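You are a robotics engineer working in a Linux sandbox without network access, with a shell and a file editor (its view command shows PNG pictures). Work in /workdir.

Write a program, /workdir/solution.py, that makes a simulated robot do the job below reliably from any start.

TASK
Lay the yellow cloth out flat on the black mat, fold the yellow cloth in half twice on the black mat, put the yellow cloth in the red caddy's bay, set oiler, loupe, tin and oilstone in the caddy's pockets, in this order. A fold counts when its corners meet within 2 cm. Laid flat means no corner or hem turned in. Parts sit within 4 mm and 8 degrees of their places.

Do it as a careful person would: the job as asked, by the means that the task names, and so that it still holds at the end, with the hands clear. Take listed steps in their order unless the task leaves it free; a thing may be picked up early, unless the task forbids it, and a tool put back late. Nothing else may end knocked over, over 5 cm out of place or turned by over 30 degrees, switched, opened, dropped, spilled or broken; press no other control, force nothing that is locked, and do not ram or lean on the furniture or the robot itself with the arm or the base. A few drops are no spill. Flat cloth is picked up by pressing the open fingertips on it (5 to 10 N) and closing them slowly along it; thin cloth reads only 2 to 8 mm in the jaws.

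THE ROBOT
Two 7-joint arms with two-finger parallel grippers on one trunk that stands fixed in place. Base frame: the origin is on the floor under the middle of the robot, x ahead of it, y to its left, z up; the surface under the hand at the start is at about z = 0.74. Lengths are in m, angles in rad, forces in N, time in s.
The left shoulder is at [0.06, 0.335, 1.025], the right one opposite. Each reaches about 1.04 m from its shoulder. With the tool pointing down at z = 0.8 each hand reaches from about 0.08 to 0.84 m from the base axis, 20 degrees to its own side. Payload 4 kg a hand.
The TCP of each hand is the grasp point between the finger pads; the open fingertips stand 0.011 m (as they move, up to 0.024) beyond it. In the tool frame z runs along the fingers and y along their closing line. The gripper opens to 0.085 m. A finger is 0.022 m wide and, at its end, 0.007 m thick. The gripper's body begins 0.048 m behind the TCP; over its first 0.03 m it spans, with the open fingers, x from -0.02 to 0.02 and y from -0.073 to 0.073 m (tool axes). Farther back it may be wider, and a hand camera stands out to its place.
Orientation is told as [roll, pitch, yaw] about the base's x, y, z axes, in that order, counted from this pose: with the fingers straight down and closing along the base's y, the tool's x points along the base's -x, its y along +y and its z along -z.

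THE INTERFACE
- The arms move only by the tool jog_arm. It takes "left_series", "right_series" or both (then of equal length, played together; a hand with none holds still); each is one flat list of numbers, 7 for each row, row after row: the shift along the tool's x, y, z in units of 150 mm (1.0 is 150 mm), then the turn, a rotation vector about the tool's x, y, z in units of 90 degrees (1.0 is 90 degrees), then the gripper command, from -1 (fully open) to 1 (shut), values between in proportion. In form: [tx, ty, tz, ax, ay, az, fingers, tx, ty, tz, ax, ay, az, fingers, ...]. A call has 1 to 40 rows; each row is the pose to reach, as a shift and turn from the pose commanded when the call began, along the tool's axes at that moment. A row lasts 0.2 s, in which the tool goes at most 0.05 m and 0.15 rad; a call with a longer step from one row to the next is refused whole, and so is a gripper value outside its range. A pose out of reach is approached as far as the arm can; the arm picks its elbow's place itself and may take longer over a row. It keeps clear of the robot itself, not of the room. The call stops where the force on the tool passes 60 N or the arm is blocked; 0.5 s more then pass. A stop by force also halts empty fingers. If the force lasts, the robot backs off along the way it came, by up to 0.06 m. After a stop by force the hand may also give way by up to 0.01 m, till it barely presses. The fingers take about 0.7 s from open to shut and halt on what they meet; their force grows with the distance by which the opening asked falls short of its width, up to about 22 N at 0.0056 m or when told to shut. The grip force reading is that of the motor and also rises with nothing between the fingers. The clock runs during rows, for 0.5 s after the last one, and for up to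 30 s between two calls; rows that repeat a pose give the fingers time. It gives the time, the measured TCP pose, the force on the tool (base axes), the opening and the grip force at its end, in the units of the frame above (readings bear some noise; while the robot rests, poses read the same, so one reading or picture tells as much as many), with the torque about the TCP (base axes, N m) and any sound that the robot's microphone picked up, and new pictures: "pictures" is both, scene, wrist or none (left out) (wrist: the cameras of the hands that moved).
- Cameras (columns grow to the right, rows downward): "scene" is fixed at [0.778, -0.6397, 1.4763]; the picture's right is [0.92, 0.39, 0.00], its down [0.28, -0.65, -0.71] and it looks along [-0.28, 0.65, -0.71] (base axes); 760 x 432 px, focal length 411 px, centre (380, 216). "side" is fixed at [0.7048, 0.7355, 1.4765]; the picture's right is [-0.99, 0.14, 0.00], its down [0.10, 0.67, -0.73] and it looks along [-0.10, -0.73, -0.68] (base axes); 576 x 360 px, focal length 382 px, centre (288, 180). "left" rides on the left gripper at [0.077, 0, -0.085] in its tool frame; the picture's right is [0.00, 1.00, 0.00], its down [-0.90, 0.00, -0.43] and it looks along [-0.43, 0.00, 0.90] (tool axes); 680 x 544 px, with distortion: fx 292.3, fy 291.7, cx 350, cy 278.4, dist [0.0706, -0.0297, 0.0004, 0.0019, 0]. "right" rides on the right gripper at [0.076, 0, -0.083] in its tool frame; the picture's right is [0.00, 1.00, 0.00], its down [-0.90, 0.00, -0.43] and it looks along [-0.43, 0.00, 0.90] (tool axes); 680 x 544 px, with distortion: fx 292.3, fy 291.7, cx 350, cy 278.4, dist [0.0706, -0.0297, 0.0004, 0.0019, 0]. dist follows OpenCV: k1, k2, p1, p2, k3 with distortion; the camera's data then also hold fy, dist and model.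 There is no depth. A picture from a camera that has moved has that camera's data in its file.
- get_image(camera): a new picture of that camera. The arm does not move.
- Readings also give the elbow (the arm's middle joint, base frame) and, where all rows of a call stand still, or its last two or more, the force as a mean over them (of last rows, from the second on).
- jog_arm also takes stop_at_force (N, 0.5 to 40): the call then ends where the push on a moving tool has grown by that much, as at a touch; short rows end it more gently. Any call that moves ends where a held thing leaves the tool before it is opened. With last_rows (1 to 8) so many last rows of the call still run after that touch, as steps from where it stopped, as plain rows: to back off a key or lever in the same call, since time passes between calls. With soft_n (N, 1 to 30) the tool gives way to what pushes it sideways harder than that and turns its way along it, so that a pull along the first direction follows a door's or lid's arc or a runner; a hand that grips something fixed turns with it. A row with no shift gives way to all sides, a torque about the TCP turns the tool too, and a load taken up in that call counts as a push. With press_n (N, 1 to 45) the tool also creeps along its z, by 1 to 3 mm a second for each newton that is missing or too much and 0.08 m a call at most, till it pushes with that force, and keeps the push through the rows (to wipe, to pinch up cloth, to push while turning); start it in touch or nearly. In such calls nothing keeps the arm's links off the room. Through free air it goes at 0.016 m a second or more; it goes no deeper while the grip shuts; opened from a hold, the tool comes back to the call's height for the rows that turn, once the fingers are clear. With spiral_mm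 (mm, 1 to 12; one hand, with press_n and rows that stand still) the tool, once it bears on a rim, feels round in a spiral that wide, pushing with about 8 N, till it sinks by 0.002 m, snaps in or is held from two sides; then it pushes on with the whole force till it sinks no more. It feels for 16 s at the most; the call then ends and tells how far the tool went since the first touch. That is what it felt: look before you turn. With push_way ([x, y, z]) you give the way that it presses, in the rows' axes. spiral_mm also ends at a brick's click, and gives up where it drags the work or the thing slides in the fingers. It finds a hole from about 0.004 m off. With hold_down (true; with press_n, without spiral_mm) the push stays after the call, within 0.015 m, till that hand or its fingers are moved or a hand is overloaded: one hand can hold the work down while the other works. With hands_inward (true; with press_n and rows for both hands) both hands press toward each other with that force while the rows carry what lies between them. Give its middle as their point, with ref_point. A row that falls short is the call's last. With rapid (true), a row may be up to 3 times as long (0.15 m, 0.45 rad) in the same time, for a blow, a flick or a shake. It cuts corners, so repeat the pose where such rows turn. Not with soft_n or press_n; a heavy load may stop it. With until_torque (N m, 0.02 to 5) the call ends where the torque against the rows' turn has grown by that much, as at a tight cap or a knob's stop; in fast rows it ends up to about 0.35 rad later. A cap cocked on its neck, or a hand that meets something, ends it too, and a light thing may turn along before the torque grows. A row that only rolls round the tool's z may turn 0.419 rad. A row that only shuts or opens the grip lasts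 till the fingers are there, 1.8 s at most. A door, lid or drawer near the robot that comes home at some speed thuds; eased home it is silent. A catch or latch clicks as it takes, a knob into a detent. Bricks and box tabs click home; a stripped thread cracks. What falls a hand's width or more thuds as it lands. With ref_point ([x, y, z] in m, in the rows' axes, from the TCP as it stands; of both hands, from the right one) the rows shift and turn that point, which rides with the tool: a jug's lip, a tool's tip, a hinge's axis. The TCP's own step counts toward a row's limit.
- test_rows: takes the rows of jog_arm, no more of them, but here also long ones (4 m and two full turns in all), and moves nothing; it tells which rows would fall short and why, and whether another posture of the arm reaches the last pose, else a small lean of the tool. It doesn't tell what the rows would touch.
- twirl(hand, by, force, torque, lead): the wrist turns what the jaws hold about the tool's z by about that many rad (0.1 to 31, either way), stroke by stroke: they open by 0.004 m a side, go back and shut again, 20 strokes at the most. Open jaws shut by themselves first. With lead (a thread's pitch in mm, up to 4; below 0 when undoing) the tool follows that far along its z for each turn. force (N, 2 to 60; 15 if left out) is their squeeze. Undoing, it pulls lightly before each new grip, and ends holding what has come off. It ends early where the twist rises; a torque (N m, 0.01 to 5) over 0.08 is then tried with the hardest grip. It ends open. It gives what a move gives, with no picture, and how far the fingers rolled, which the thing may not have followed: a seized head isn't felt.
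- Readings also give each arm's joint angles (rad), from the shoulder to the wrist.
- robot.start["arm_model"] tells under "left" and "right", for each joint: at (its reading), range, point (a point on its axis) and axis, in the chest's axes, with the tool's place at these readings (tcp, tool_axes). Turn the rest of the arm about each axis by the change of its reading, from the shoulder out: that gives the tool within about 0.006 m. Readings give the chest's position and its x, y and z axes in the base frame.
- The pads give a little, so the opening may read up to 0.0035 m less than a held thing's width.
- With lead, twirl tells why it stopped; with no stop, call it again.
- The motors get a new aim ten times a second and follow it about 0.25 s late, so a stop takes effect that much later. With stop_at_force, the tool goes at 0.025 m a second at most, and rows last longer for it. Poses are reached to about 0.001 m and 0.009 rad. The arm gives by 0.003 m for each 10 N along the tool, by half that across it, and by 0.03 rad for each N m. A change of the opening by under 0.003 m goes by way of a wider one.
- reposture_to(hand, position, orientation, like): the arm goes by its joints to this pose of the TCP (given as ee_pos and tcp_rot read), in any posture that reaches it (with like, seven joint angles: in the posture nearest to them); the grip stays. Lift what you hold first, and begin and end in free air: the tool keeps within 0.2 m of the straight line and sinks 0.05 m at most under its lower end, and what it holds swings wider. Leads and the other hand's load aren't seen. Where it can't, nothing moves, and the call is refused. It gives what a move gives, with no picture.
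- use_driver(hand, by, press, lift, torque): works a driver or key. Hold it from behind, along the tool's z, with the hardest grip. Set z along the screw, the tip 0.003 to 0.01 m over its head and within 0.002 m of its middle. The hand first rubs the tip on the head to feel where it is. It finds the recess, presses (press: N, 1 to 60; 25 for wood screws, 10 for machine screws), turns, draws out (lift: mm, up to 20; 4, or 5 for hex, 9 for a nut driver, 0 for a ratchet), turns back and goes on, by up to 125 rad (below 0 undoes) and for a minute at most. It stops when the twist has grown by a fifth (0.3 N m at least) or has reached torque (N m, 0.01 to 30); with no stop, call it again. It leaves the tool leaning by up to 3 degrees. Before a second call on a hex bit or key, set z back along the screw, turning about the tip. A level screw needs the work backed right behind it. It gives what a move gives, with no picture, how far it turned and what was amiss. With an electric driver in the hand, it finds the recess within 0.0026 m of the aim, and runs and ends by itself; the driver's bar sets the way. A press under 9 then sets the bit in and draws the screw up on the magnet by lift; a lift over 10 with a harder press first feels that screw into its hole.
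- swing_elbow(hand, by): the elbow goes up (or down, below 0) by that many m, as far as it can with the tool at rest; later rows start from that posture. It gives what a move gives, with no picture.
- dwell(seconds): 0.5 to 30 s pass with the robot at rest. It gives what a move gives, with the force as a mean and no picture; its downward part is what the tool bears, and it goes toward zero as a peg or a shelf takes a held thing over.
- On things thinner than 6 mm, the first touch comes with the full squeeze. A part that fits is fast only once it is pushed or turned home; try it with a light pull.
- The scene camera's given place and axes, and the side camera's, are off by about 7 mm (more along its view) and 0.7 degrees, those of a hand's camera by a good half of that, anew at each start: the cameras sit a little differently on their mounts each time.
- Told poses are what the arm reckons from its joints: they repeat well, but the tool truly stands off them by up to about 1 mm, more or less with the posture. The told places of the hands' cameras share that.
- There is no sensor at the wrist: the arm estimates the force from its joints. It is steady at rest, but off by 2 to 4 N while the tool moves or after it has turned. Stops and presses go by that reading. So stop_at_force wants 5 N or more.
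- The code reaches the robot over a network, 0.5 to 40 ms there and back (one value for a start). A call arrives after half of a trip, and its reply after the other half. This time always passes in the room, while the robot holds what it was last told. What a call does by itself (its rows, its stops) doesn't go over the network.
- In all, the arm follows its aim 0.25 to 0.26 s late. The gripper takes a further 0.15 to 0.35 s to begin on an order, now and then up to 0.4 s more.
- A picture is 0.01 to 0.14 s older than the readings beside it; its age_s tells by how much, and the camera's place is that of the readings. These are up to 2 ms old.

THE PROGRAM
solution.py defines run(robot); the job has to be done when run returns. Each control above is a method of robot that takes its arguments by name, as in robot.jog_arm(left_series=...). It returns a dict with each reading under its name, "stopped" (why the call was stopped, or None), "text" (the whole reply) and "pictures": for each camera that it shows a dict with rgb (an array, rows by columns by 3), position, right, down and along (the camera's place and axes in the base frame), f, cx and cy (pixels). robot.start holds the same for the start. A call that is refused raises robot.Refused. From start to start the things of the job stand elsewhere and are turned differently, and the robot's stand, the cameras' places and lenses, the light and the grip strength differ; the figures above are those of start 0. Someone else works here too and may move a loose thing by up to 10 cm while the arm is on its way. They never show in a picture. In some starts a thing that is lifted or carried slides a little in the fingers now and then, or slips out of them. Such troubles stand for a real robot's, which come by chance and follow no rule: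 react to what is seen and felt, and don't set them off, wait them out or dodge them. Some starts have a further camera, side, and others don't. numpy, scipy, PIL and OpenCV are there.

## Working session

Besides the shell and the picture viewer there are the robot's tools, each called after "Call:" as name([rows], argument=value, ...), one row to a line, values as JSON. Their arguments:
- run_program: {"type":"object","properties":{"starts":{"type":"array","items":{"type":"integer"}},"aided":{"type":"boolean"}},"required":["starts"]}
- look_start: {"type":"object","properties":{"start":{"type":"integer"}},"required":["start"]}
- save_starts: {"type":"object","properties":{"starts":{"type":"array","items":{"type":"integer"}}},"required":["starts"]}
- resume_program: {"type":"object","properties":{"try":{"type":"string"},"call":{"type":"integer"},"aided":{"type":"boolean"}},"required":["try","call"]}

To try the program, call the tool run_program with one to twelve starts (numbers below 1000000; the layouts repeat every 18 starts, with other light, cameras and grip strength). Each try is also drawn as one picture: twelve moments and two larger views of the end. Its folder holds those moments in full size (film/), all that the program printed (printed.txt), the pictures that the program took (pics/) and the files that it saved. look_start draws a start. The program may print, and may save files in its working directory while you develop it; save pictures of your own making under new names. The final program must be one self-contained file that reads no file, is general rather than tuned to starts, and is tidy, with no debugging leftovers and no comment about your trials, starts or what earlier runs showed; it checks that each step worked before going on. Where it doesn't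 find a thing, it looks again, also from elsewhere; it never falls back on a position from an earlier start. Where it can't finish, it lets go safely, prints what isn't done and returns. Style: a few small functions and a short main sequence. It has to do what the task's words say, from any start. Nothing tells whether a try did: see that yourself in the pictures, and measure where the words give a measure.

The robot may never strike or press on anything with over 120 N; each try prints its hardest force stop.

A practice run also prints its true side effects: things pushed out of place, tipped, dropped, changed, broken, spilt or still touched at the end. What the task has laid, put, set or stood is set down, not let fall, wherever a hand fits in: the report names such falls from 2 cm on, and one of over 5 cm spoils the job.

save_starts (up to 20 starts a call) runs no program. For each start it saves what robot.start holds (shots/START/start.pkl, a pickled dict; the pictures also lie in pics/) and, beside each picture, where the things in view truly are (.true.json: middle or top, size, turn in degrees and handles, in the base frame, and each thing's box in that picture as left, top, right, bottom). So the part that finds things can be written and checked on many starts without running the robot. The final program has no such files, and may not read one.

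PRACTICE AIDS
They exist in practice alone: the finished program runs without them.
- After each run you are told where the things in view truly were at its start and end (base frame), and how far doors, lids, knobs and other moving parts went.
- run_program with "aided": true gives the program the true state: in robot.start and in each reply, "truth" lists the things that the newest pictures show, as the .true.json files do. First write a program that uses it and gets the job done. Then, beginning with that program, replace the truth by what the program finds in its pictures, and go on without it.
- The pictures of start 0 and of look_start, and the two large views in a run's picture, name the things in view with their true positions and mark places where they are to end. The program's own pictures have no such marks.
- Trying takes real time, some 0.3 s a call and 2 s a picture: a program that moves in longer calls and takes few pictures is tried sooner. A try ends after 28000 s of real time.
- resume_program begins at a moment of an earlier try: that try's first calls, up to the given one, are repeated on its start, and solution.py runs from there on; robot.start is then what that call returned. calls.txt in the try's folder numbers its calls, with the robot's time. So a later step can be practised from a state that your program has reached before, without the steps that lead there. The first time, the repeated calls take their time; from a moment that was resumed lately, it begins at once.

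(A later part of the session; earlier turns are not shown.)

```bash
cd /workdir; cat dev/d_cloth.py | sed -n 1,490p
```

```text
# ---------------------------------------------------------------- seeing the cloth

def resampled(outline, step=0.002):
    closed = ndimage.gaussian_filter1d(outline, 1.5, axis=0, mode="wrap")
    closed = np.vstack([closed, closed[:1]])
    run = np.concatenate([[0], np.cumsum(np.linalg.norm(np.diff(closed, axis=0), axis=1))])
    ticks = np.arange(0, run[-1], step)
    return np.stack([np.interp(ticks, run, closed[:, k]) for k in (0, 1)], 1)


def spot_cloth(view):
    """The outline of the broadest yellow patch, a point every 2 mm, or None."""
    plan = Plan(view.ground(view.centre, MAT_Z)[0], 0.45, MAT_Z + 0.002, 0.001)
    mask = np.uint8(view.sample(plan.points, view.mask(YELLOW)) > 0.5)
    broad = cv2.distanceTransform(mask, cv2.DIST_L2, 3) * plan.step
    if broad.max() < 0.016:
        return None
    labels = cv2.connectedComponents(mask)[1]
    outline = resampled(plan.outlines(labels == labels.flat[broad.argmax()])[0])
    LAST[:] = [view, outline]  #DBG
    return outline


def openness(outline):
    return area(outline) / HEMS.prod()


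def depth_in(outline, point):
    return cv2.pointPolygonTest(np.float32(outline), tuple(map(float, point)), True)


def on_mat(mat, outline, margin=0.004):
    return np.abs(to_frame(mat, outline)).max() < MAT_SIDE / 2 - margin


def corners_of(outline):
    """The four corners of a roughly oblong outline: near right, far right, far left, near left."""
    frame = box_of(outline)[0]
    local = to_frame([*frame[:2], wrap(frame[2], np.pi / 2)], outline)
    return outline[np.argmax(local @ SQUARE.T, axis=0)]


def box_corners(outline):
    frame, sides = box_of(outline)
    return corners_of(from_frame(frame, SQUARE * sides / 2))


def hem_corners(outline):
    """Where the hems of a nearly open cloth point to, and how far its corners stay short of that."""
    corners = []
    for seen in corners_of(outline):
        points = at_height(np.roll(outline, -np.linalg.norm(outline - seen, axis=1).argmin(), 0), 1.0)
        x, y, scale = np.cross(np.cross(points[22], points[50]), np.cross(points[-22], points[-50]))
        corners.append((x / scale, y / scale) if scale > 0.0015 else seen)
    return np.array(corners), np.array([-depth_in(outline, corner) for corner in corners]).clip(0)


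def sides_of(outline):
    """The distances from corner to corner: right, far, left and near side."""
    corners = corners_of(outline)
    return np.linalg.norm(corners - np.roll(corners, -1, 0), axis=1)


def lies_flat(mat, outline):
    """Whether the whole cloth shows, each hem at its full length; a hem may be a little wavy if all corners are sharp."""
    short = min(np.max(np.tile(hems, 2) - sides_of(outline)) for hems in (HEMS, HEMS[::-1]))
    dbg("FLAT?", round(openness(outline), 3), sides_of(outline).round(3), on_mat(mat, outline))  #DBG
    return on_mat(mat, outline) and openness(outline) > 0.97 and short < (0.015 if hem_corners(outline)[1].max() < 0.009 else 0.009)


class Tip:
    """A point of the cloth's outline, with the outline's inner angle there and the way inward."""

    def __init__(self, outline, index, arm=8):
        self.outline, self.index, self.point = outline, index, outline[index]
        start = bearing(outline[(index + arm) % len(outline)] - self.point)
        self.angle = (bearing(outline[index - arm] - self.point) - start) % (2 * np.pi)
        self.inward, self.depth = start + self.angle / 2, 0.008


def tips_of(outline, widest=2.4):
    """The outline's tips; two that lie close together are approached askew, so that a pinch takes only one."""
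    tips = [Tip(outline, index) for index in range(len(outline))]
    least = ndimage.minimum_filter1d([tip.angle for tip in tips], 17, mode="wrap")
    tips = [tip for tip, angle in zip(tips, least) if tip.angle == angle < widest]
    for first, second in zip(tips, tips[1:] + tips[:1]):
        close = np.linalg.norm(first.point - second.point) < 0.042
        if close and depth_in(outline, (first.point + second.point) / 2) < -0.003:
            first.inward, second.inward = first.inward - 0.6, second.inward + 0.6
            first.depth = second.depth = 0.004
    return tips


def hem_doubt(first, second):
    """How little the outline from one tip on to the next looks like a whole hem with two clean corners."""
    run = np.roll(first.outline, -first.index, 0)[:(second.index - first.index) % len(first.outline)]
    chord = second.point - first.point
    bulge, length = (run - first.point) @ leftward(unit(chord)), 0.002 * len(run)
    misfit = max(HEMS[0] - (length + np.linalg.norm(chord)) / 2, 0) / 0.025 + max(length + 0.004 - HEMS[1], 0) / 0.008
    skew = sum(max((tip.angle - 1.75) / 0.3, (1.5 - tip.angle) / 0.6, 0) ** 2 for tip in (first, second))
    return misfit ** 2 + (bulge.min() / 0.015) ** 2 + (bulge.max() / 0.025) ** 2 + skew


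def pairs_to_try(outline, held):
    """Pairs of tips to lift the cloth by, best first: likely hems, then tips that lie far apart."""
    ranked, opened = [], openness(outline) > 0.6
    for first, second in itertools.permutations(tips_of(outline), 2):
        length = np.linalg.norm(first.point - second.point)
        again = sum(any(np.linalg.norm(tip.point - xy) < 0.06 for xy in held) for tip in (first, second))
        doubt = hem_doubt(first, second) + (2 * again if opened else 20 * (again == 2) + 5 * (len(held) == 1))
        if doubt < (40 if opened else 9):
            ranked.append((doubt - 40, True, (first, second)))
        if first.angle < second.angle and length > 0.19:
            ranked.append((20 - 30 * length + 20 * (again == 2) + max(first.angle, 1.7) + max(second.angle, 1.7), False, (first, second)))
    return sorted(ranked, key=lambda entry: entry[0])


# ---------------------------------------------------------------- handling the cloth

# The cloth is lifted to `hang` plus `over`, turned by `turn`, and drawn down over `run` along `way` to `end`.
Lay = namedtuple("Lay", "end way run hang turn over", defaults=[0.0])


def finger_reach(gap):
    """How far the fingertips stand beyond the TCP."""
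    return 0.025 - 2.4 * max(gap - 0.012, 0) ** 2


def tips_at(p):
    return p[:3] + finger_reach(p[6]) * tool_axes(p)[:, 2]


def regapped(p, gap):
    """The pose with another gap and the fingertips as far out as before."""
    place = tips_at(p) - finger_reach(gap) * tool_axes(p)[:, 2]
    return pose(place, place[2], p[3], gap, p[4:6])


def tips_pose(xy, z, heading, gap, lean):
    """The pose with the fingertips at xy and their lowest edge at z."""
    p = pose(xy, z, heading, gap, lean)
    axes = tool_axes(p)
    p[:3] -= finger_reach(gap) * axes[:, 2]
    p[2] += np.abs(axes[2, :2]) @ [0.011, 0.007 + gap / 2]
    return p


def on_tips(hand, xy, z, heading, gap, way=None, lean=(0.0, 0.0)):
    """The same, with as much added lean, outward or along `way`, as reach requires."""
    way = direction(outward(hand, xy)) if way is None else way
    for more in np.arange(0, 1.5, 0.02):
        p = tips_pose(xy, z, heading, gap, lean + more * way)
        if reachable(hand, p):
            break
    return p


def level_pinch(hand, xy, heading, gap, turn=0.0, lean=(0.0, 0.0)):
    """A pose with both fingertips level on the cloth, the wrist free to turn on by `turn`."""
    out = outward(hand, xy)
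    twist = wrap(heading - out, np.pi)
    way = direction(out + twist)
    p = on_tips(hand, xy, MAT_Z, out + wrap(twist + turn / 2, np.pi) - turn / 2, gap, way, lean)
    return on_tips(hand, xy + unit(p[4:6]) * min(0.04 * np.linalg.norm(p[4:6]), 0.008), MAT_Z, p[3], gap, way, lean)


def tip_pinch(hand, tip, deeper=0.0, turn=0.0, gap=PINCH_GAP):
    """A pose with a finger on either side of a tip, turned off that as little as reach allows."""
    out, spot = outward(hand, tip.point), tip.point + (tip.depth + deeper) * direction(tip.inward)
    for heading in out + wrap(tip.inward - out, np.pi) * np.linspace(1, 0, 11):
        p = level_pinch(hand, spot, heading, gap + 2 * deeper, turn)
        if np.linalg.norm(p[4:6]) < 0.55:
            break
    return p


def feasible(stations, obstacles):
    """Whether the hands can take each of these sets of poses, clear of each other and of the things about."""
    for poses in stations:
        for hand, p in poses.items():
            too_flat = p[2] < MAT_Z + 0.05 and np.linalg.norm(p[4:6]) > MAX_LEAN
            if too_flat or not reachable(hand, p) or stretch(hand, p) < ARM_FOLDED or clearance(body(hand, p), obstacles) < 0.002:
                return False
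        if len(poses) == 2 and arms_apart(poses) < 0.008:
            return False
    return True


def arranged(wishes, obstacles):
    """Poses for both hands' (xy, z, heading, gap, lean), leaned off that as little as reach and room allow."""
    def poses(more, least_gap):
        return {hand: tips_pose(xy, z, heading, max(gap, least_gap), lean + extra)
                for (hand, (xy, z, heading, gap, lean)), extra in zip(wishes.items(), more.reshape(2, 2))}

    def slack(more):
        opened = poses(more, PINCH_GAP)
        reach = [ARM_REACH - 0.002 - stretch(hand, p) for hand, p in opened.items()]
        room = [clearance(body(hand, p), obstacles) - 0.005 for hand, p in opened.items()]
        return 10 * np.array([arms_apart(opened) - 0.01, *reach, *room])

    best = minimize(lambda more: more @ more, np.zeros(4), constraints={"type": "ineq", "fun": slack},
                    method="SLSQP", options={"maxiter": 25, "ftol": 1e-4})
    return poses(best.x, 0.0)


def carry(rig, stations, **options):
    return rig.move({hand: [poses[hand] for poses in stations] for hand in stations[0]}, **options)


def raised(poses, dz, gap=None):
    return {hand: changed(p, dz=dz, gap=gap) if dz < 0.04 else leaned(hand, changed(p, dz=dz, gap=gap))
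            for hand, p in poses.items()}


def middle_of(poses):
    return np.mean([tips_at(p)[:2] for p in poses.values()], axis=0)


def moved(poses, place, turn, height):
    """The poses shifted and turned as one, so that the middle of their fingertips is at this place."""
    return {hand: on_tips(hand, from_frame([*place, turn], tips_at(p)[:2] - middle_of(poses)),
                          MAT_Z + height, p[3] + turn, p[6]) for hand, p in poses.items()}


def lay_stations(poses, lay):
    """The way up until the cloth hangs free, and the slanting way down that draws it out."""
    start, top = lay.end - lay.run * lay.way, lay.hang + lay.over
    up = [moved(poses, middle_of(poses), 0, part * top) for part in (0.5, 1)]
    up += [moved(poses, start + part * (middle_of(poses) - start), (1 - part) * lay.turn, top) for part in (0.5, 0)]
    down = [moved(poses, start + part * lay.run * lay.way, lay.turn, height * lay.hang + 0.003)
            for part, height in ((0, 1), (0.33, 0.76), (0.9, 0.1), (1, 0))]
    return up, down


def holding(rig, hands):
    return [hand for hand in hands if 0.0005 < rig.gap(hand) < 0.016]


def touch_down(rig, poses):
    """Bring the open fingertips down to the cloth; false if they meet something or do not get there."""
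    rig.travel({**{other(hand): aside(other(hand), p) for hand, p in poses.items()}, **raised(poses, 0.12)})
    carry(rig, [raised(poses, 0.055)], speed=0.12)
    free = carry(rig, [raised(poses, dz) for dz in (0.03, 0.006)], stop_at_force=10)
    return free and all(rig.is_at(hand, p) for hand, p in poses.items())


def downward(rig, hands):
    """Straight down, in the tools' axes."""
    return unit(-sum(tool_axes(rig.pose(hand))[2] for hand in hands)).tolist()


def shut_along(rig, poses, drift):
    """Press the fingertips down and shut them slowly; false if cloth that springs off a finger cuts that short."""
    rows, count = {}, int(max(map(rig.gap, poses)) / 0.0035) + 2
    for hand, p in poses.items():
        p = changed(p, rig.pose(hand)[2] - regapped(p, rig.gap(hand))[2])
        rows[hand] = [changed(regapped(p, gap), shift=np.multiply(drift, (p[6] - gap) / 2))
                      for gap in np.pad(np.linspace(rig.gap(hand), 0, count), 2, "edge")]
    return rig.play(rows, press_n=9, push_way=downward(rig, poses))


def rise(rig, hands, *heights, gap=None, **options):
    return carry(rig, [raised(rig.poses(hands), dz, gap) for dz in heights], **options)


def pinch(bench, poses, drift=(0, 0)):
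    """Press the open fingertips on the cloth, shut them along it and lift a little; true if all hands hold it.

    With a `drift`, the finger on that side stays where it is.
    """
    rig = bench.rig
    if touch_down(rig, poses) and any(shut_along(rig, poses, drift) for _ in range(12)) and holding(rig, poses) == list(poses):
        rise(rig, poses, 0.022, gap=0, speed=0.04)
        if holding(rig, poses) == list(poses):
            return True
    dbg("PINCH FAILED")  #DBG
    let_go(bench, poses)
    return False


def let_go(bench, hands, gap=PINCH_GAP):
    """Open and rise, leaving the cloth behind; gives the places of the fingertips."""
    rig, poses = bench.rig, bench.rig.poses(hands)
    shut = {hand: rig.gap(hand) for hand in hands if rig.grip[hand] == 0}
    gap = max([gap] + [thickness + 0.008 for thickness in shut.values()])
    carry(rig, [raised(poses, 0, gap)])
    top = raised(poses, 0.12)
    if len(top) == 2 and arms_apart(top) < 0.005:
        top = arranged({hand: (tips_at(p), tips_at(p)[2], p[3], gap, poses[hand][4:6]) for hand, p in top.items()}, bench.obstacles())
    carry(rig, [raised(poses, 0.015, gap), raised(poses, 0.035, gap), raised(top, 0, gap)])
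    for hand, thickness in shut.items():
        if thickness < 2 * EMPTY and clings(rig, hand):
            dbg("SLIP SNAG")  #DBG
            return trail(bench, hand)
    return [tips_at(p)[:2] for p in poses.values()]


def clings(rig, hand):
    """Whether cloth stays at the open fingertips, however high they go."""
    for dz in (0.13, 0.13, 0):
        view, tips = rig.picture(hand), tips_at(rig.pose(hand))
        share = view.sample(Plan(tips, 0.025, tips[2] - 0.01, 0.005).points, view.mask(YELLOW)).mean()
        dbg("CLINGS?", hand, share)  #DBG
        if share < 0.2:
            return False
        rig.travel({**raised(rig.poses([hand]), dz), other(hand): aside(other(hand), tips)})
    return True


def lay_out(bench, hands, stations, speed):
    """Lay the held cloth down and let go; a hand that is left holding it alone trails it over the mat."""
    rig, (up, down) = bench.rig, stations
    if not (carry(rig, up, speed=speed, hold=2) and carry(rig, down, speed=speed)):
        dbg("SLIP", rig.state["stopped"])  #DBG
        if len(hands) == 2 and len(holding(rig, hands)) == 1:
            return trail(bench, *holding(rig, hands))
    return let_go(bench, hands)


def side_of(mat):
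    """1 if the mat lies to the left, else -1."""
    return 1 if nearest_hand(mat) == "left" else -1


def trail(bench, hand):
    """Let the cloth hang from one hand and lay it down along the mat's diagonal."""
    rig, mat = bench.rig, bench.mat
    way = direction(mat[2] + side_of(mat) * np.pi / 4)
    way, run = (way, 0.44) if hand == nearest_hand(mat) else (-way, 0.25)
    end, p = mat[:2] + 0.17 * way, rig.pose(hand)
    rig.go(other(hand), max((aside(other(hand), xy) for xy in (p, end, end - run * way)), key=lambda q: abs(q[1])))
    return lay_out(bench, [hand], lay_stations({hand: p}, Lay(end, way, run, 0.39, outward(hand, end) - p[3], 0.12)), 0.21)


def give_up(bench, hands):
    """End a fold that has gone wrong, by trailing the cloth over the mat with a hand that still holds it."""
    dbg("SLIP give up", bench.rig.state["stopped"], [bench.rig.gap(hand) for hand in HANDS])  #DBG
    keep = holding(bench.rig, hands)[:1]
    let_go(bench, [hand for hand in hands if hand not in keep])
    if keep:
        trail(bench, *keep)
    bench.cloth = bench.mat[:2]


# ---------------------------------------------------------------- spreading

def plan_drape(bench, tips, is_hem, deeper):
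    """Pinch poses at two tips and the lay that is to follow, or None if the hands cannot do it."""
    mat, plans = bench.mat, []
    for left, right in (tips, tips[::-1]):
        line = left.point - right.point
        if is_hem:
            body_beyond = (left.outline.mean(0) - right.point) @ leftward(line) < 0
            # A cloth that dragging has not made flat is laid with its other face up.
            body_beyond ^= openness(left.outline) > (0.95 if body_beyond else 0.74)
            way, run = direction(mat[2]) * (-1 if body_beyond else 1), 0.35
            end = from_frame(mat, [-0.17 if body_beyond else 0.135, bench.lane])
        else:
            way, run = direction(mat[2] - side_of(mat) * np.pi / 4), 0.29
            end = mat[:2] + 0.03 * way
        across = bearing(leftward(way)) % np.pi
        poses = {hand: tip_pinch(hand, tip, deeper, wrap(across - bearing(line))) for hand, tip in zip(HANDS, (left, right))}
        lay = Lay(end, way, run, 0.315, wrap(across - bearing(tips_at(poses["left"]) - tips_at(poses["right"]))))
        if abs(lay.turn) < 2.2 and feasible(sum(lay_stations(poses, lay), [poses, raised(poses, 0.12)]), bench.obstacles()):
            plans.append((max(np.linalg.norm(p[4:6]) for p in poses.values()) + 0.1 * abs(lay.turn), poses, lay))
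    return min(plans, key=lambda plan: plan[0])[1:] if plans else None


def drape(bench, outline, held, deeper):
    """Let the cloth hang between both hands and lay it out; gives where they let go, None without a fit pair of tips."""
    rig = bench.rig
    for cost, is_hem, tips in pairs_to_try(outline, held)[:10]:
        plan = plan_drape(bench, tips, is_hem, deeper)
        dbg("PAIR", round(cost, 2), is_hem, [(np.round(t.point, 3).tolist(), round(t.angle, 2)) for t in tips], plan is not None)  #DBG
        if plan:
            poses, lay = plan
            dbg_cloth(f"{'hem' if is_hem else 'far'} {cost + 40 * is_hem:.1f}", bench, poses)  #DBG
            return lay_out(bench, HANDS, lay_stations(rig.poses(), lay), 0.18) if pinch(bench, poses) else []
    return None


def shake_out(bench, outline, held, misses):
    """Pinch an outlying tip and trail the cloth over the mat by it; gives where the hand let go."""
    away, plans = np.mean(held or outline, axis=0), []
    for hand in (nearest_hand(bench.mat), other(nearest_hand(bench.mat))):
        for tip in sorted(tips_of(outline, np.pi), key=lambda tip: 0.04 * tip.angle - np.linalg.norm(tip.point - away)):
            poses = {hand: tip_pinch(hand, tip, 0.004 * (misses % 3))}
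            if feasible([poses], bench.obstacles() + [0, 0, 0, 0.008]):
                plans.append(poses)
    if not plans:
        raise Failure("no hand can get at the cloth")
    poses = plans[misses % len(plans)]
    dbg_cloth("one", bench, poses)  #DBG
    return trail(bench, *poses) if pinch(bench, poses) else []


def smooth(bench, outline, way):
    """Draw the cloth over the mat by its near (-1) or far (1) corners, which pulls the wrinkles out.

    If one of them is turned in, it is first slid out over the mat's side and back: the edge peels out what is tucked under.
    """
    def station(shift):
        return {hand: on_tips(hand, spot + shift, MAT_Z, outward(hand, spot), 0.02) for hand, spot in zip(HANDS, spots)}

    rig, mat, pair = bench.rig, bench.mat, [3, 0] if way < 0 else [2, 1]
    (ideal, lacks), seen = (values[pair] for values in hem_corners(outline)), corners_of(outline)[pair]
    side, plans = 1 - 2 * lacks.argmax(), [(seen, 0.026, 0.0)]
    if openness(outline) > 0.88 and lacks.max() > 0.009:
        over = min(1.4 * lacks.max() + 0.012, 0.05)
        plans.insert(0, (ideal, over + 0.02, side * (MAT_SIDE / 2 + over) - to_frame(mat, ideal[lacks.argmax()])[1]))
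    for (corners, inset, swerve), reach in itertools.product(plans, (-0.158, -0.145, -0.13) if way < 0 else (0.15, 0.13, 0.11)):
        angle = bearing(corners[0] - corners[1]) - np.pi / 2
        spots = [from_frame([*corner, angle], [-0.026 * way, inward * inset]) for corner, inward in zip(corners, (-1, 1))]
        poses = station(0)
        ends = moved(poses, from_frame(mat, [reach, bench.lane]), mat[2] - angle, 0.0)
        halfway = moved(poses, (middle_of(poses) + middle_of(ends)) / 2, (mat[2] - angle) / 2, 0.0)
        stations = [station(swerve * leftward(direction(mat[2]))), poses, halfway, ends]
        if feasible(stations, bench.obstacles()):
            dbg_cloth(f"{'wipe' if swerve else 'drag'} {way}", bench, poses)  #DBG
            if touch_down(rig, poses):
                carry(rig, [raised(poses, -0.0005)], speed=0.02, hold=1)
                carry(rig, [raised(poses, -0.0005) for poses in stations], speed=0.05)
                bench.cloth = bench.cloth + middle_of(ends) - middle_of(poses)
            rise(rig, HANDS, 0.02, 0.12)
            return


def iron(bench, hand, corner, way, span, height):
    """Hold the cloth down with one fingertip, `span` inside a corner, while the other strokes that corner out along `way`."""
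    stroke = [{hand: changed(level_pinch(hand, corner - (span - gap / 2) * way, bearing(way) + np.pi / 2, gap, lean=0.05 * way), height)}
              for gap in np.linspace(0, span, int(span / 0.004))]
    for poses in stroke:
        poses[hand][3] = stroke[0][hand][3]
    if feasible(stroke, bench.obstacles()):
        if touch_down(bench.rig, stroke[0]):
            carry(bench.rig, stroke[:1] + stroke, speed=0.03, hold=2)
        rise(bench.rig, [hand], 0.02, 0.12)


def square_on(mat, outline):
    return abs(wrap(box_of(outline)[0][2] - mat[2], np.pi / 2)) < 0.3


def touch_up(bench, outline):
    """Pull a nearly open cloth smooth, ending on the mat's near part, and stroke its corners flat; gives its outline."""
    mat, flaws = bench.mat, []
    while openness(outline) > 0.72 and square_on(mat, outline) and (len(flaws) < 2 or flaws[-1] < flaws[-2] - 0.008):
        for way in (1, -1) if to_frame(mat, bench.cloth)[0] < -0.005 else (-1, 1, -1):
            if openness(outline) > 0.72 and square_on(mat, outline) and not (way > 0 and lies_flat(mat, outline)):
                smooth(bench, outline, way)
                outline = bench.see_cloth()
        if openness(outline) > 0.97 and not lies_flat(mat, outline):
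            corners, lacks = hem_corners(outline)
            corner, hand = corners[lacks.argmax()], "left" if lacks.argmax() > 1 else "right"
            dbg_cloth(f"iron {lacks.argmax()}", bench)  #DBG
            iron(bench, hand, corner, unit(corner - corners.mean(0)), min(2 * lacks.max() + 0.03, FULL_GAP), -0.0005)
            outline = bench.see_cloth()
        if openness(outline) < 0.93 or lies_flat(mat, outline):
            break
        flaws.append(2 * HEMS.sum() - sides_of(outline).sum())
    return outline


def spread(bench):
    """Hang the cloth up and lay it down until it lies flat on the mat; gives its outline."""
    mat, held, misses, history = bench.mat, [], 0, []
    while bench.rig.state["time"] < PATIENCE:
        outline = bench.see_cloth() if misses else touch_up(bench, bench.see_cloth())
        if lies_flat(mat, outline) and square_on(mat, outline):
            return outline
        history.append(openness(outline))
        afresh = misses > 2 or not on_mat(mat, bench.cloth) or max(history) < max(history[:-3], default=-1) + 0.03
        other_hem = history[-1] < np.clip(max(history[:-1], default=0) + 0.03, 0.72, 0.95)
        ends = None if afresh else drape(bench, outline, held if other_hem else [], 0.004 * misses)
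        if ends is None:
            ends, history = shake_out(bench, outline, held, misses), []
        if ends and not on_mat(mat, bench.cloth):
            bench.survey()
        if ends:
            held, bench.cloth = ends, mat[:2]
        misses = 0 if ends else misses + 1
    raise Failure("the cloth could not be laid flat")


# ---------------------------------------------------------------- folding

def crease_pinches(bench, outline):
    """Pinch poses at the middles of the near and the far hem, leaning clear of each other; None without room."""
```

```bash
cd /workdir; cat dev/d_cloth.py | sed -n 486,760p; cat dev/f_main.py
```

```text
# ---------------------------------------------------------------- folding

def crease_pinches(bench, outline):
    """Pinch poses at the middles of the near and the far hem, leaning clear of each other; None without room."""
    far_hand, corners, roll = nearest_hand(bench.mat), box_corners(outline), -side_of(bench.mat) * np.pi
    near, far = corners[::3].mean(0), corners[1:3].mean(0)
    along = unit(far - near)
    near, far = near + (0.012 - depth_in(outline, near)) * along, far - (0.012 - depth_in(outline, far)) * along
    for splay, bend in sorted(itertools.product(np.arange(0, MAX_LEAN, 0.04), np.arange(0, 0.55, 0.1)), key=sum):
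        poses = {other(far_hand): level_pinch(other(far_hand), near, bearing(along), CREASE_GAP, roll, splay * along),
                 far_hand: level_pinch(far_hand, far, bearing(along), CREASE_GAP, 0.0, bend * along)}
        if feasible([raised(poses, dz, PINCH_GAP) for dz in (0, 0.12)], bench.obstacles()):
            return poses
    return None


def halving_stations(bench, poses, way):
    """The way up until the halves hang together, and the way that lays them out.

    Where both hands reach past the table's edge, the halves are drawn up over it, which wipes their corners flat.
    """
    def station(xy, height, lean):
        leans = {hand: (1 - 1.5 * lean) * p[4:6] + (0.5 if hand == nearest_hand(mat) else -1) * lean * way for hand, p in poses.items()}
        return arranged({hand: (xy + tips_at(p)[:2] - middle, MAT_Z + height, p[3], 0.0, leans[hand]) for hand, p in poses.items()},
                        bench.obstacles())

    mat, side, middle = bench.mat, side_of(bench.mat), middle_of(poses)
    x, end = np.linalg.norm(tips_at(poses["left"])[:2] - middle) - 0.165, np.clip(0.1 - side * mat[1], -0.12, -0.01)
    route = [(y, 0.03) for y in np.linspace(OFF_TABLE, end + 0.04, 5)] if side > 0 else [(end + 0.2, 0.135), (end + 0.09, 0.096)]
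    route = [(from_frame(mat, [x, side * y]), height) for y, height in route + [(end, 0.008)]]
    return ([station(middle, 0.08, 0.1)] + [station(xy, 0.15, 0.3) for xy in np.linspace(middle, route[0][0], 5)],
            [station(xy, height, 0.4) for xy, height in route])


def halve(bench, outline):
    """Fold the cloth once: lift both ends of the crease and lay the halves out. The near hand keeps its hold."""
    rig, free, way = bench.rig, nearest_hand(bench.mat), direction(bench.mat[2] - side_of(bench.mat) * np.pi / 2)
    bench.hems = HEMS if sides_of(outline) @ [1, -1, 1, -1] < 0 else HEMS[::-1]
    poses = crease_pinches(bench, outline)
    dbg_cloth("fold1", bench, poses or {})  #DBG
    if poses is None:
        bench.lane = -bench.lane
        smooth(bench, outline, 1)
    if poses is None or not pinch(bench, poses):
        return False
    up, down = halving_stations(bench, rig.poses(), way)
    bench.cloth = middle_of(down[-1]) - 0.08 * way
    if not (carry(rig, up, speed=0.1, hold=2) and carry(rig, down, speed=0.1)):
        give_up(bench, HANDS)
        return False
    carry(rig, [{free: changed(down[-1][free], 0, run * way, 0.015)} for run in (0.001, 0.002, 0.003, 0.004, 0.045)], speed=0.04)
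    let_go(bench, [free], 0.015)
    return True


def is_strip(bench, outline):
    """Whether the cloth lies folded once, corner on corner."""
    side = side_of(bench.mat)
    misfit = np.abs(sides_of(outline)[[1 + side, 1]] - bench.hems * [1, 0.5] - 0.001).max()
    lack = hem_corners(outline)[1][1 + (side > 0)]
    dbg("STRIP?", round(openness(outline), 3), sides_of(outline).round(3), f"{misfit * 1000:.0f}/{lack * 1000:.0f}")  #DBG
    return on_mat(bench.mat, outline, 0) and misfit < 0.008 and lack < 0.0095 and 0.48 < openness(outline) < 0.54


def end_over_stations(bench, outline):
    """The ways to stand the strip's near end upright, to grip both its corners, and to lay it on the far end."""
    def station(*rows):
        return arranged({hand: (near + place[:2] @ axes, MAT_Z + place[2], angle + side * np.radians(heading), gap, lean @ axes)
                         for hand, (place, heading, gap, lean) in zip(hands, rows)}, bench.obstacles())

    def swung(turn):
        middle, radius = (held[0] + held[1]) / 2, (held[1] - held[0]) / 2
        place = middle - radius * np.cos(turn), middle + radius * np.cos(turn), np.sqrt(2) * radius * np.sin(turn)
        return place, 180 - 28 * turn, 0.0, (-0.2 * turn, -0.6)

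    def gripping(back, up, gap):
        return (0.02 - back, 0.02 - back, 0.004 + up), 135, gap, (0.49, 0.49)

    # Places are given from the open near corner: along the strip, toward its crease, and up.
    side, hands = side_of(bench.mat), (other(nearest_hand(bench.mat)), nearest_hand(bench.mat))
    near, far = box_corners(outline)[[3, 2] if side > 0 else [0, 1]]
    length, angle = np.linalg.norm(far - near), bearing(far - near)
    axes = np.array([direction(angle), direction(angle - side * np.pi / 2)])
    held = axes @ (tips_at(bench.rig.pose(hands[0]))[:2] - near)
    width = held[1] - 0.004
    stand = [station(swung(turn), gripping(0.032, up, 0.06)) for turn, up in ((0.3, 0.14), (0.7, 0.11), (1.15, 0.08), (1.6, 0.054))]
    grips = ([station(swung(1.6), gripping(-deeper, -deeper / 3, gap)) for gap in (0.06, 0.06, 0.06, 0.05, 0.04, 0.03, 0.02, 0.01, 0.0)]
             for deeper in (0, 0.007))
    over = [station(((0.085, 0.1, 0.09), 120, 0.0, (-0.1, -0.9)), ((0.06, 0.026, 0.065), 110, 0.0, (0.4, 0.25))),
            station(((length / 2, width, 0.11), 90, 0.0, (0, -1.1)), ((length / 2, 0.025, 0.11), 90, 0.0, (0, 0.1))),
            station(((length - 0.06, width, 0.055), 35, 0.0, (0, -0.9)), ((length - 0.063, 0.022, 0.055), 90, 0.0, (-0.3, 0.1))),
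            station(((length - 0.022, width - 0.005, 0.012), 0, 0.0, (0, -0.65)), ((length - 0.027, 0.016, 0.01), 90, 0.0, (-0.4, 0.1)))]
    return stand, grips, over


def take_corners(rig, hand, stand, grips):
    """Grip both corners of the strip's near end, again and deeper if the grip reads too thin; true if both hands hold."""
    rig.go(hand, stand[0][hand])
    for before, grip in zip((stand, []), grips):
        if not carry(rig, before + grip, speed=0.07, hold=3) or rig.gap(hand) > TWO_CORNERS:
            break
        dbg("REGRIP", rig.gap(hand))  #DBG
    return holding(rig, HANDS) == list(HANDS)


def fold_over(bench):
    """Fold the strip, of which one hand still holds an end, a second time."""
    rig, free = bench.rig, nearest_hand(bench.mat)
    rig.go(free, viewpoint(free, bench.cloth, 0.4, 1.5 * side_of(bench.mat), FULL_GAP))
    outline = spot_cloth(rig.picture(free))
    dbg_cloth("strip", bench)  #DBG
    if outline is not None and is_strip(bench, outline):
        stand, grips, over = end_over_stations(bench, outline)
        if take_corners(rig, free, stand, grips) and carry(rig, over, speed=0.08):
            dbg_note(rig, f"over {[rig.gap(hand) for hand in HANDS]}")  #DBG
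            ends = let_go(bench, (free, other(free)), 0.03)
            dbg_note(rig, "over released")  #DBG
            way = direction(bearing(ends[0] - ends[-1]) - side_of(bench.mat) * 1.3)
            iron(bench, free, ends[0] + 0.028 * way, way, 0.07, 0.0027)
            bench.cloth = np.mean(ends, axis=0) - 0.05 * direction(bench.mat[2])
            return True
    give_up(bench, HANDS)
    return False


def inner_edge(view, corner, along, inward):
    """How far inside a side of the folded cloth, at its open corner, the edge of a layer shows; zero if none does."""
    depths, runs = np.meshgrid(np.arange(0, 0.055, 0.0005), np.arange(0.012, 0.05, 0.001))
    shade, yellow, lines = np.log(view.rgb[..., 1] + 1), view.mask(YELLOW), []
    for slope in np.linspace(-0.2, 0.2, 9):
        points = at_height(corner + np.dstack([runs, depths + slope * (runs - 0.006)]) @ [along, inward], MAT_Z + 0.003)
        inside = ndimage.minimum_filter1d(view.sample(points, yellow) > 0.99, 9)
        line = np.median(ndimage.gaussian_filter1d(view.sample(points, shade), 1.5, order=1) * inside, axis=0)
        lines.append(np.abs(line - ndimage.median_filter(line, 25)))
    line = np.max(lines, axis=0)
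    return depths[0, (line > 0.011) & (line == ndimage.maximum_filter1d(line, 25))].max(initial=0)


def is_plain(view, middle):
    """Whether no edge of a layer runs across the middle of the folded cloth."""
    shade = np.log(view.sample(Plan(middle, 0.033, MAT_Z + 0.004, 0.001).points)[..., 1] + 1)
    return np.percentile(np.hypot(*np.gradient(ndimage.gaussian_filter(shade, 1) - ndimage.gaussian_filter(shade, 5))), 98) < 0.045


class Packet:
    """The twice-folded cloth as seen from close by, its last crease lying near `crease`.

    Its `corners` begin with the open one, followed by the crease's ends. At the open one, the top layer
    ends at `top`, and the two outermost layers at `steps`.
    """

    def __init__(self, bench, crease):
        view = look(bench.rig, nearest_hand(bench.cloth), bench.cloth, 0.27)
        self.outline = outline = spot_cloth(view)
        if outline is None:
            raise Failure("the folded cloth is not where it was laid")
        dbg_cloth("close", bench)  #DBG
        turns = [np.roll(box_corners(outline)[::side_of(bench.mat)], k, 0) for k in range(4)]
        self.corners = corners = min(turns, key=lambda turn: np.linalg.norm(turn[1:3].mean(0) - crease))
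        self.axes = axes = np.array([unit(corners[k] - corners[0]) for k in (1, 3)])
        self.steps = outline[np.argmin(outline @ axes.T @ [[3, 1], [1, 3]], axis=0)]
        self.top = corners[0] + [inner_edge(view, corners[0], *axes[::-1]), inner_edge(view, corners[0], *axes)] @ axes
        if depth_in(outline, self.top) < 0:
            self.top = min(self.steps, key=lambda step: np.linalg.norm(step - self.top))
        self.apart = max(np.linalg.norm(a - b) for a, b in itertools.combinations([self.top, *self.steps], 2))
        self.lag = self.steps.mean(0) + 0.002 * axes.sum(0) - self.top
        misfit = np.abs(np.ptp(outline @ axes.T, axis=0) - bench.hems / 2 - 0.005).max()
        self.neat = self.apart < 0.019 and misfit < 0.012 and is_plain(view, corners.mean(0))
        dbg("PACKET?", round(openness(outline), 3), (np.ptp(outline @ axes.T, axis=0) - bench.hems / 2).round(3), ((np.vstack([self.steps, self.top]) - corners[0]) @ axes.T * 1000).round().tolist(), "apart", self.apart.round(3))  #DBG
        bench.cloth = corners.mean(0)


def nudge(bench, packet, height):
    """Slide the top layer's corner onto the others with the shut fingertips, which stay this high over the ground."""
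    hand, spot = nearest_hand(packet.top), packet.top + 0.018 * packet.axes.sum(0)
    z = height + (FLOOR_Z if on_caddy(bench.caddy, spot) else MAT_Z)
    stroke = [{hand: on_tips(hand, xy, z, outward(hand, spot), 0.0)} for xy in (spot, spot + packet.lag)]
    dbg("NUDGE", (-packet.axes @ packet.lag * 1000).round())  #DBG
    if feasible(stroke, bench.obstacles()):
        if touch_down(bench.rig, stroke[0]):
            carry(bench.rig, stroke[:1] + stroke, speed=0.015, hold=2)
        rise(bench.rig, [hand], 0.02, 0.12)


def square_up(bench, crease):
    """Look at the folded cloth and, pressing a little more each time, nudge its corners together."""
    packet = Packet(bench, crease)
    for height in (0.003, 0.0024, 0.0018):
        if 0.013 < packet.apart < 0.03 and np.linalg.norm(packet.lag) > 0.006:
            nudge(bench, packet, height)
            packet = Packet(bench, crease)
    return packet


# ---------------------------------------------------------------- stowing

def in_bay(caddy, outline):
    return np.all(np.abs(to_frame(caddy, outline) - BAY) < BAY_SIDES / 2)


def tow_route(caddy, start, inward):
    """Places, heights and directions that draw the folded cloth along an arc, over the rim and squarely into the bay."""
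    first, last = start + TOW_ARM * direction(inward), from_frame(caddy, BAY - [0.008, 0.006])
    route = [(first, turn) for turn in np.arange(inward, caddy[2] + np.pi / 4, 0.3)]
    bend = min(caddy[2] + TOW_END - inward, TOW_END - np.pi / 4)
    for part in np.linspace(0.1, 1, 10):
        middle = first + part * (last - first) - bend / 2 * part * (1 - part) * leftward(last - first)
        route.append((middle, caddy[2] + TOW_END - (1 - part) * bend))
    route = [(middle - TOW_ARM * direction(turn), turn) for middle, turn in route]
    return [(xy, min(np.interp(to_frame(caddy, xy)[1], [0.12, 0.3], [0.07, 0.025]), 0.005 + 0.55 * np.linalg.norm(xy - route[-1][0])), turn)
            for xy, turn in route]


def tow(bench, packet, bite):
    """Pinch the corner where both creases meet and draw the cloth into the bay; gives where its last crease then lies."""
    rig, hand, way = bench.rig, nearest_hand(bench.caddy), -unit(packet.axes.sum(0))
    spot = packet.corners[2] + (np.min((packet.outline - packet.corners[2]) @ way) + bite) * way
    inward = 1 + wrap(bearing(way) - 1)
    p = level_pinch(hand, spot, inward, 2 * bite + 0.03, bench.caddy[2] + TOW_END - inward, 0.2 * way)
    dbg_cloth("stow", bench, {hand: p})  #DBG
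    if not pinch(bench, {hand: p}):
        return packet.corners[1:3].mean(0)
    dbg_note(rig, f"grip {rig.gap(hand)}")  #DBG
    route = [on_tips(hand, xy, MAT_Z + height, min(p[3] + turn - inward, outward(hand, xy) + MAX_TWIST), 0.0, lean=0.2 * direction(turn))
             for xy, height, turn in tow_route(bench.caddy, spot, inward)]
    rig.go(hand, *route, speed=0.08)
    end, turn = tips_at(rig.pose(hand))[:2], rig.pose(hand)[3] - p[3] + inward
    bench.cloth = end + TOW_ARM * direction(turn)
    release(rig, hand, 0.025)
    return end + 0.07 * direction(turn + side_of(bench.mat) * np.pi / 4)


def stow(bench):
    """Put the folded cloth in the bay; false if it is not, or does not stay, well folded."""
    crease = bench.cloth - 0.08 * direction(bench.mat[2])
    for bite in (0.003, 0.007, 0.011, 0.005, 0.009):
        packet = square_up(bench, crease)
        if not packet.neat:
            break
        bench.find_caddy()
        if in_bay(bench.caddy, packet.outline):
            return True
        crease = tow(bench, packet, bite)
    return False


def stand_back(rig):
    """Set down whatever is still held and take the hands clear."""
    for hand in HANDS:
        if rig.grip[hand] == 0 and rig.gap(hand) > EMPTY:
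            rig.go(hand, changed(rig.pose(hand), MAT_Z + 0.012 - tips_at(rig.pose(hand))[2]), stop_at_force=6)
        if rig.pose(hand)[2] < 0.88:
            release(rig, hand, np.clip(rig.gap(hand) + 0.008, 0.03, FULL_GAP))
    rig.travel({hand: rest_pose(hand) for hand in HANDS})


def put_cloth_away(bench):
    """Spread, fold and stow the cloth, beginning anew whenever a step does not come out right."""
    trouble = None
    for _ in range(20):
        try:
            if trouble:
                stand_back(bench.rig)
            trouble = None
            if halve(bench, spread(bench)) and fold_over(bench) and stow(bench):
                return
        except (Failure, bench.rig.robot.Refused) as error:
            dbg("Failure (caught)", error, __import__("traceback").format_exc())  #DBG
            trouble = error
    raise Failure(trouble or "the cloth could not be folded and stowed")




# ---------------------------------------------------------------- the job

@guarded  #DBG
def run(robot):
    rig = Rig(robot)
    dbg_truth(robot.start); _N[0] = 0  #DBG
    undone = ["cloth"] + [part.name for part in PARTS]
    try:
        bench = Bench(rig)
        dbg_bench(bench)  #DBG
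        put_cloth_away(bench)
        undone.remove("cloth")
        dbg("DONE", "OK")  #DBG
        for part in PARTS:
            set_part(bench, part)
            undone.remove(part.name)
            dbg("DONE", part.name[:4])  #DBG
    except (Failure, robot.Refused) as error:
        dbg("Failure", error, __import__("traceback").format_exc())  #DBG
        print(f"Stopped: {error}. Not put away: {', '.join(undone)}.")
    try:
        stand_back(rig)
    except (Failure, robot.Refused) as error:
        print(f"The hands could not be taken back: {error}.")
```

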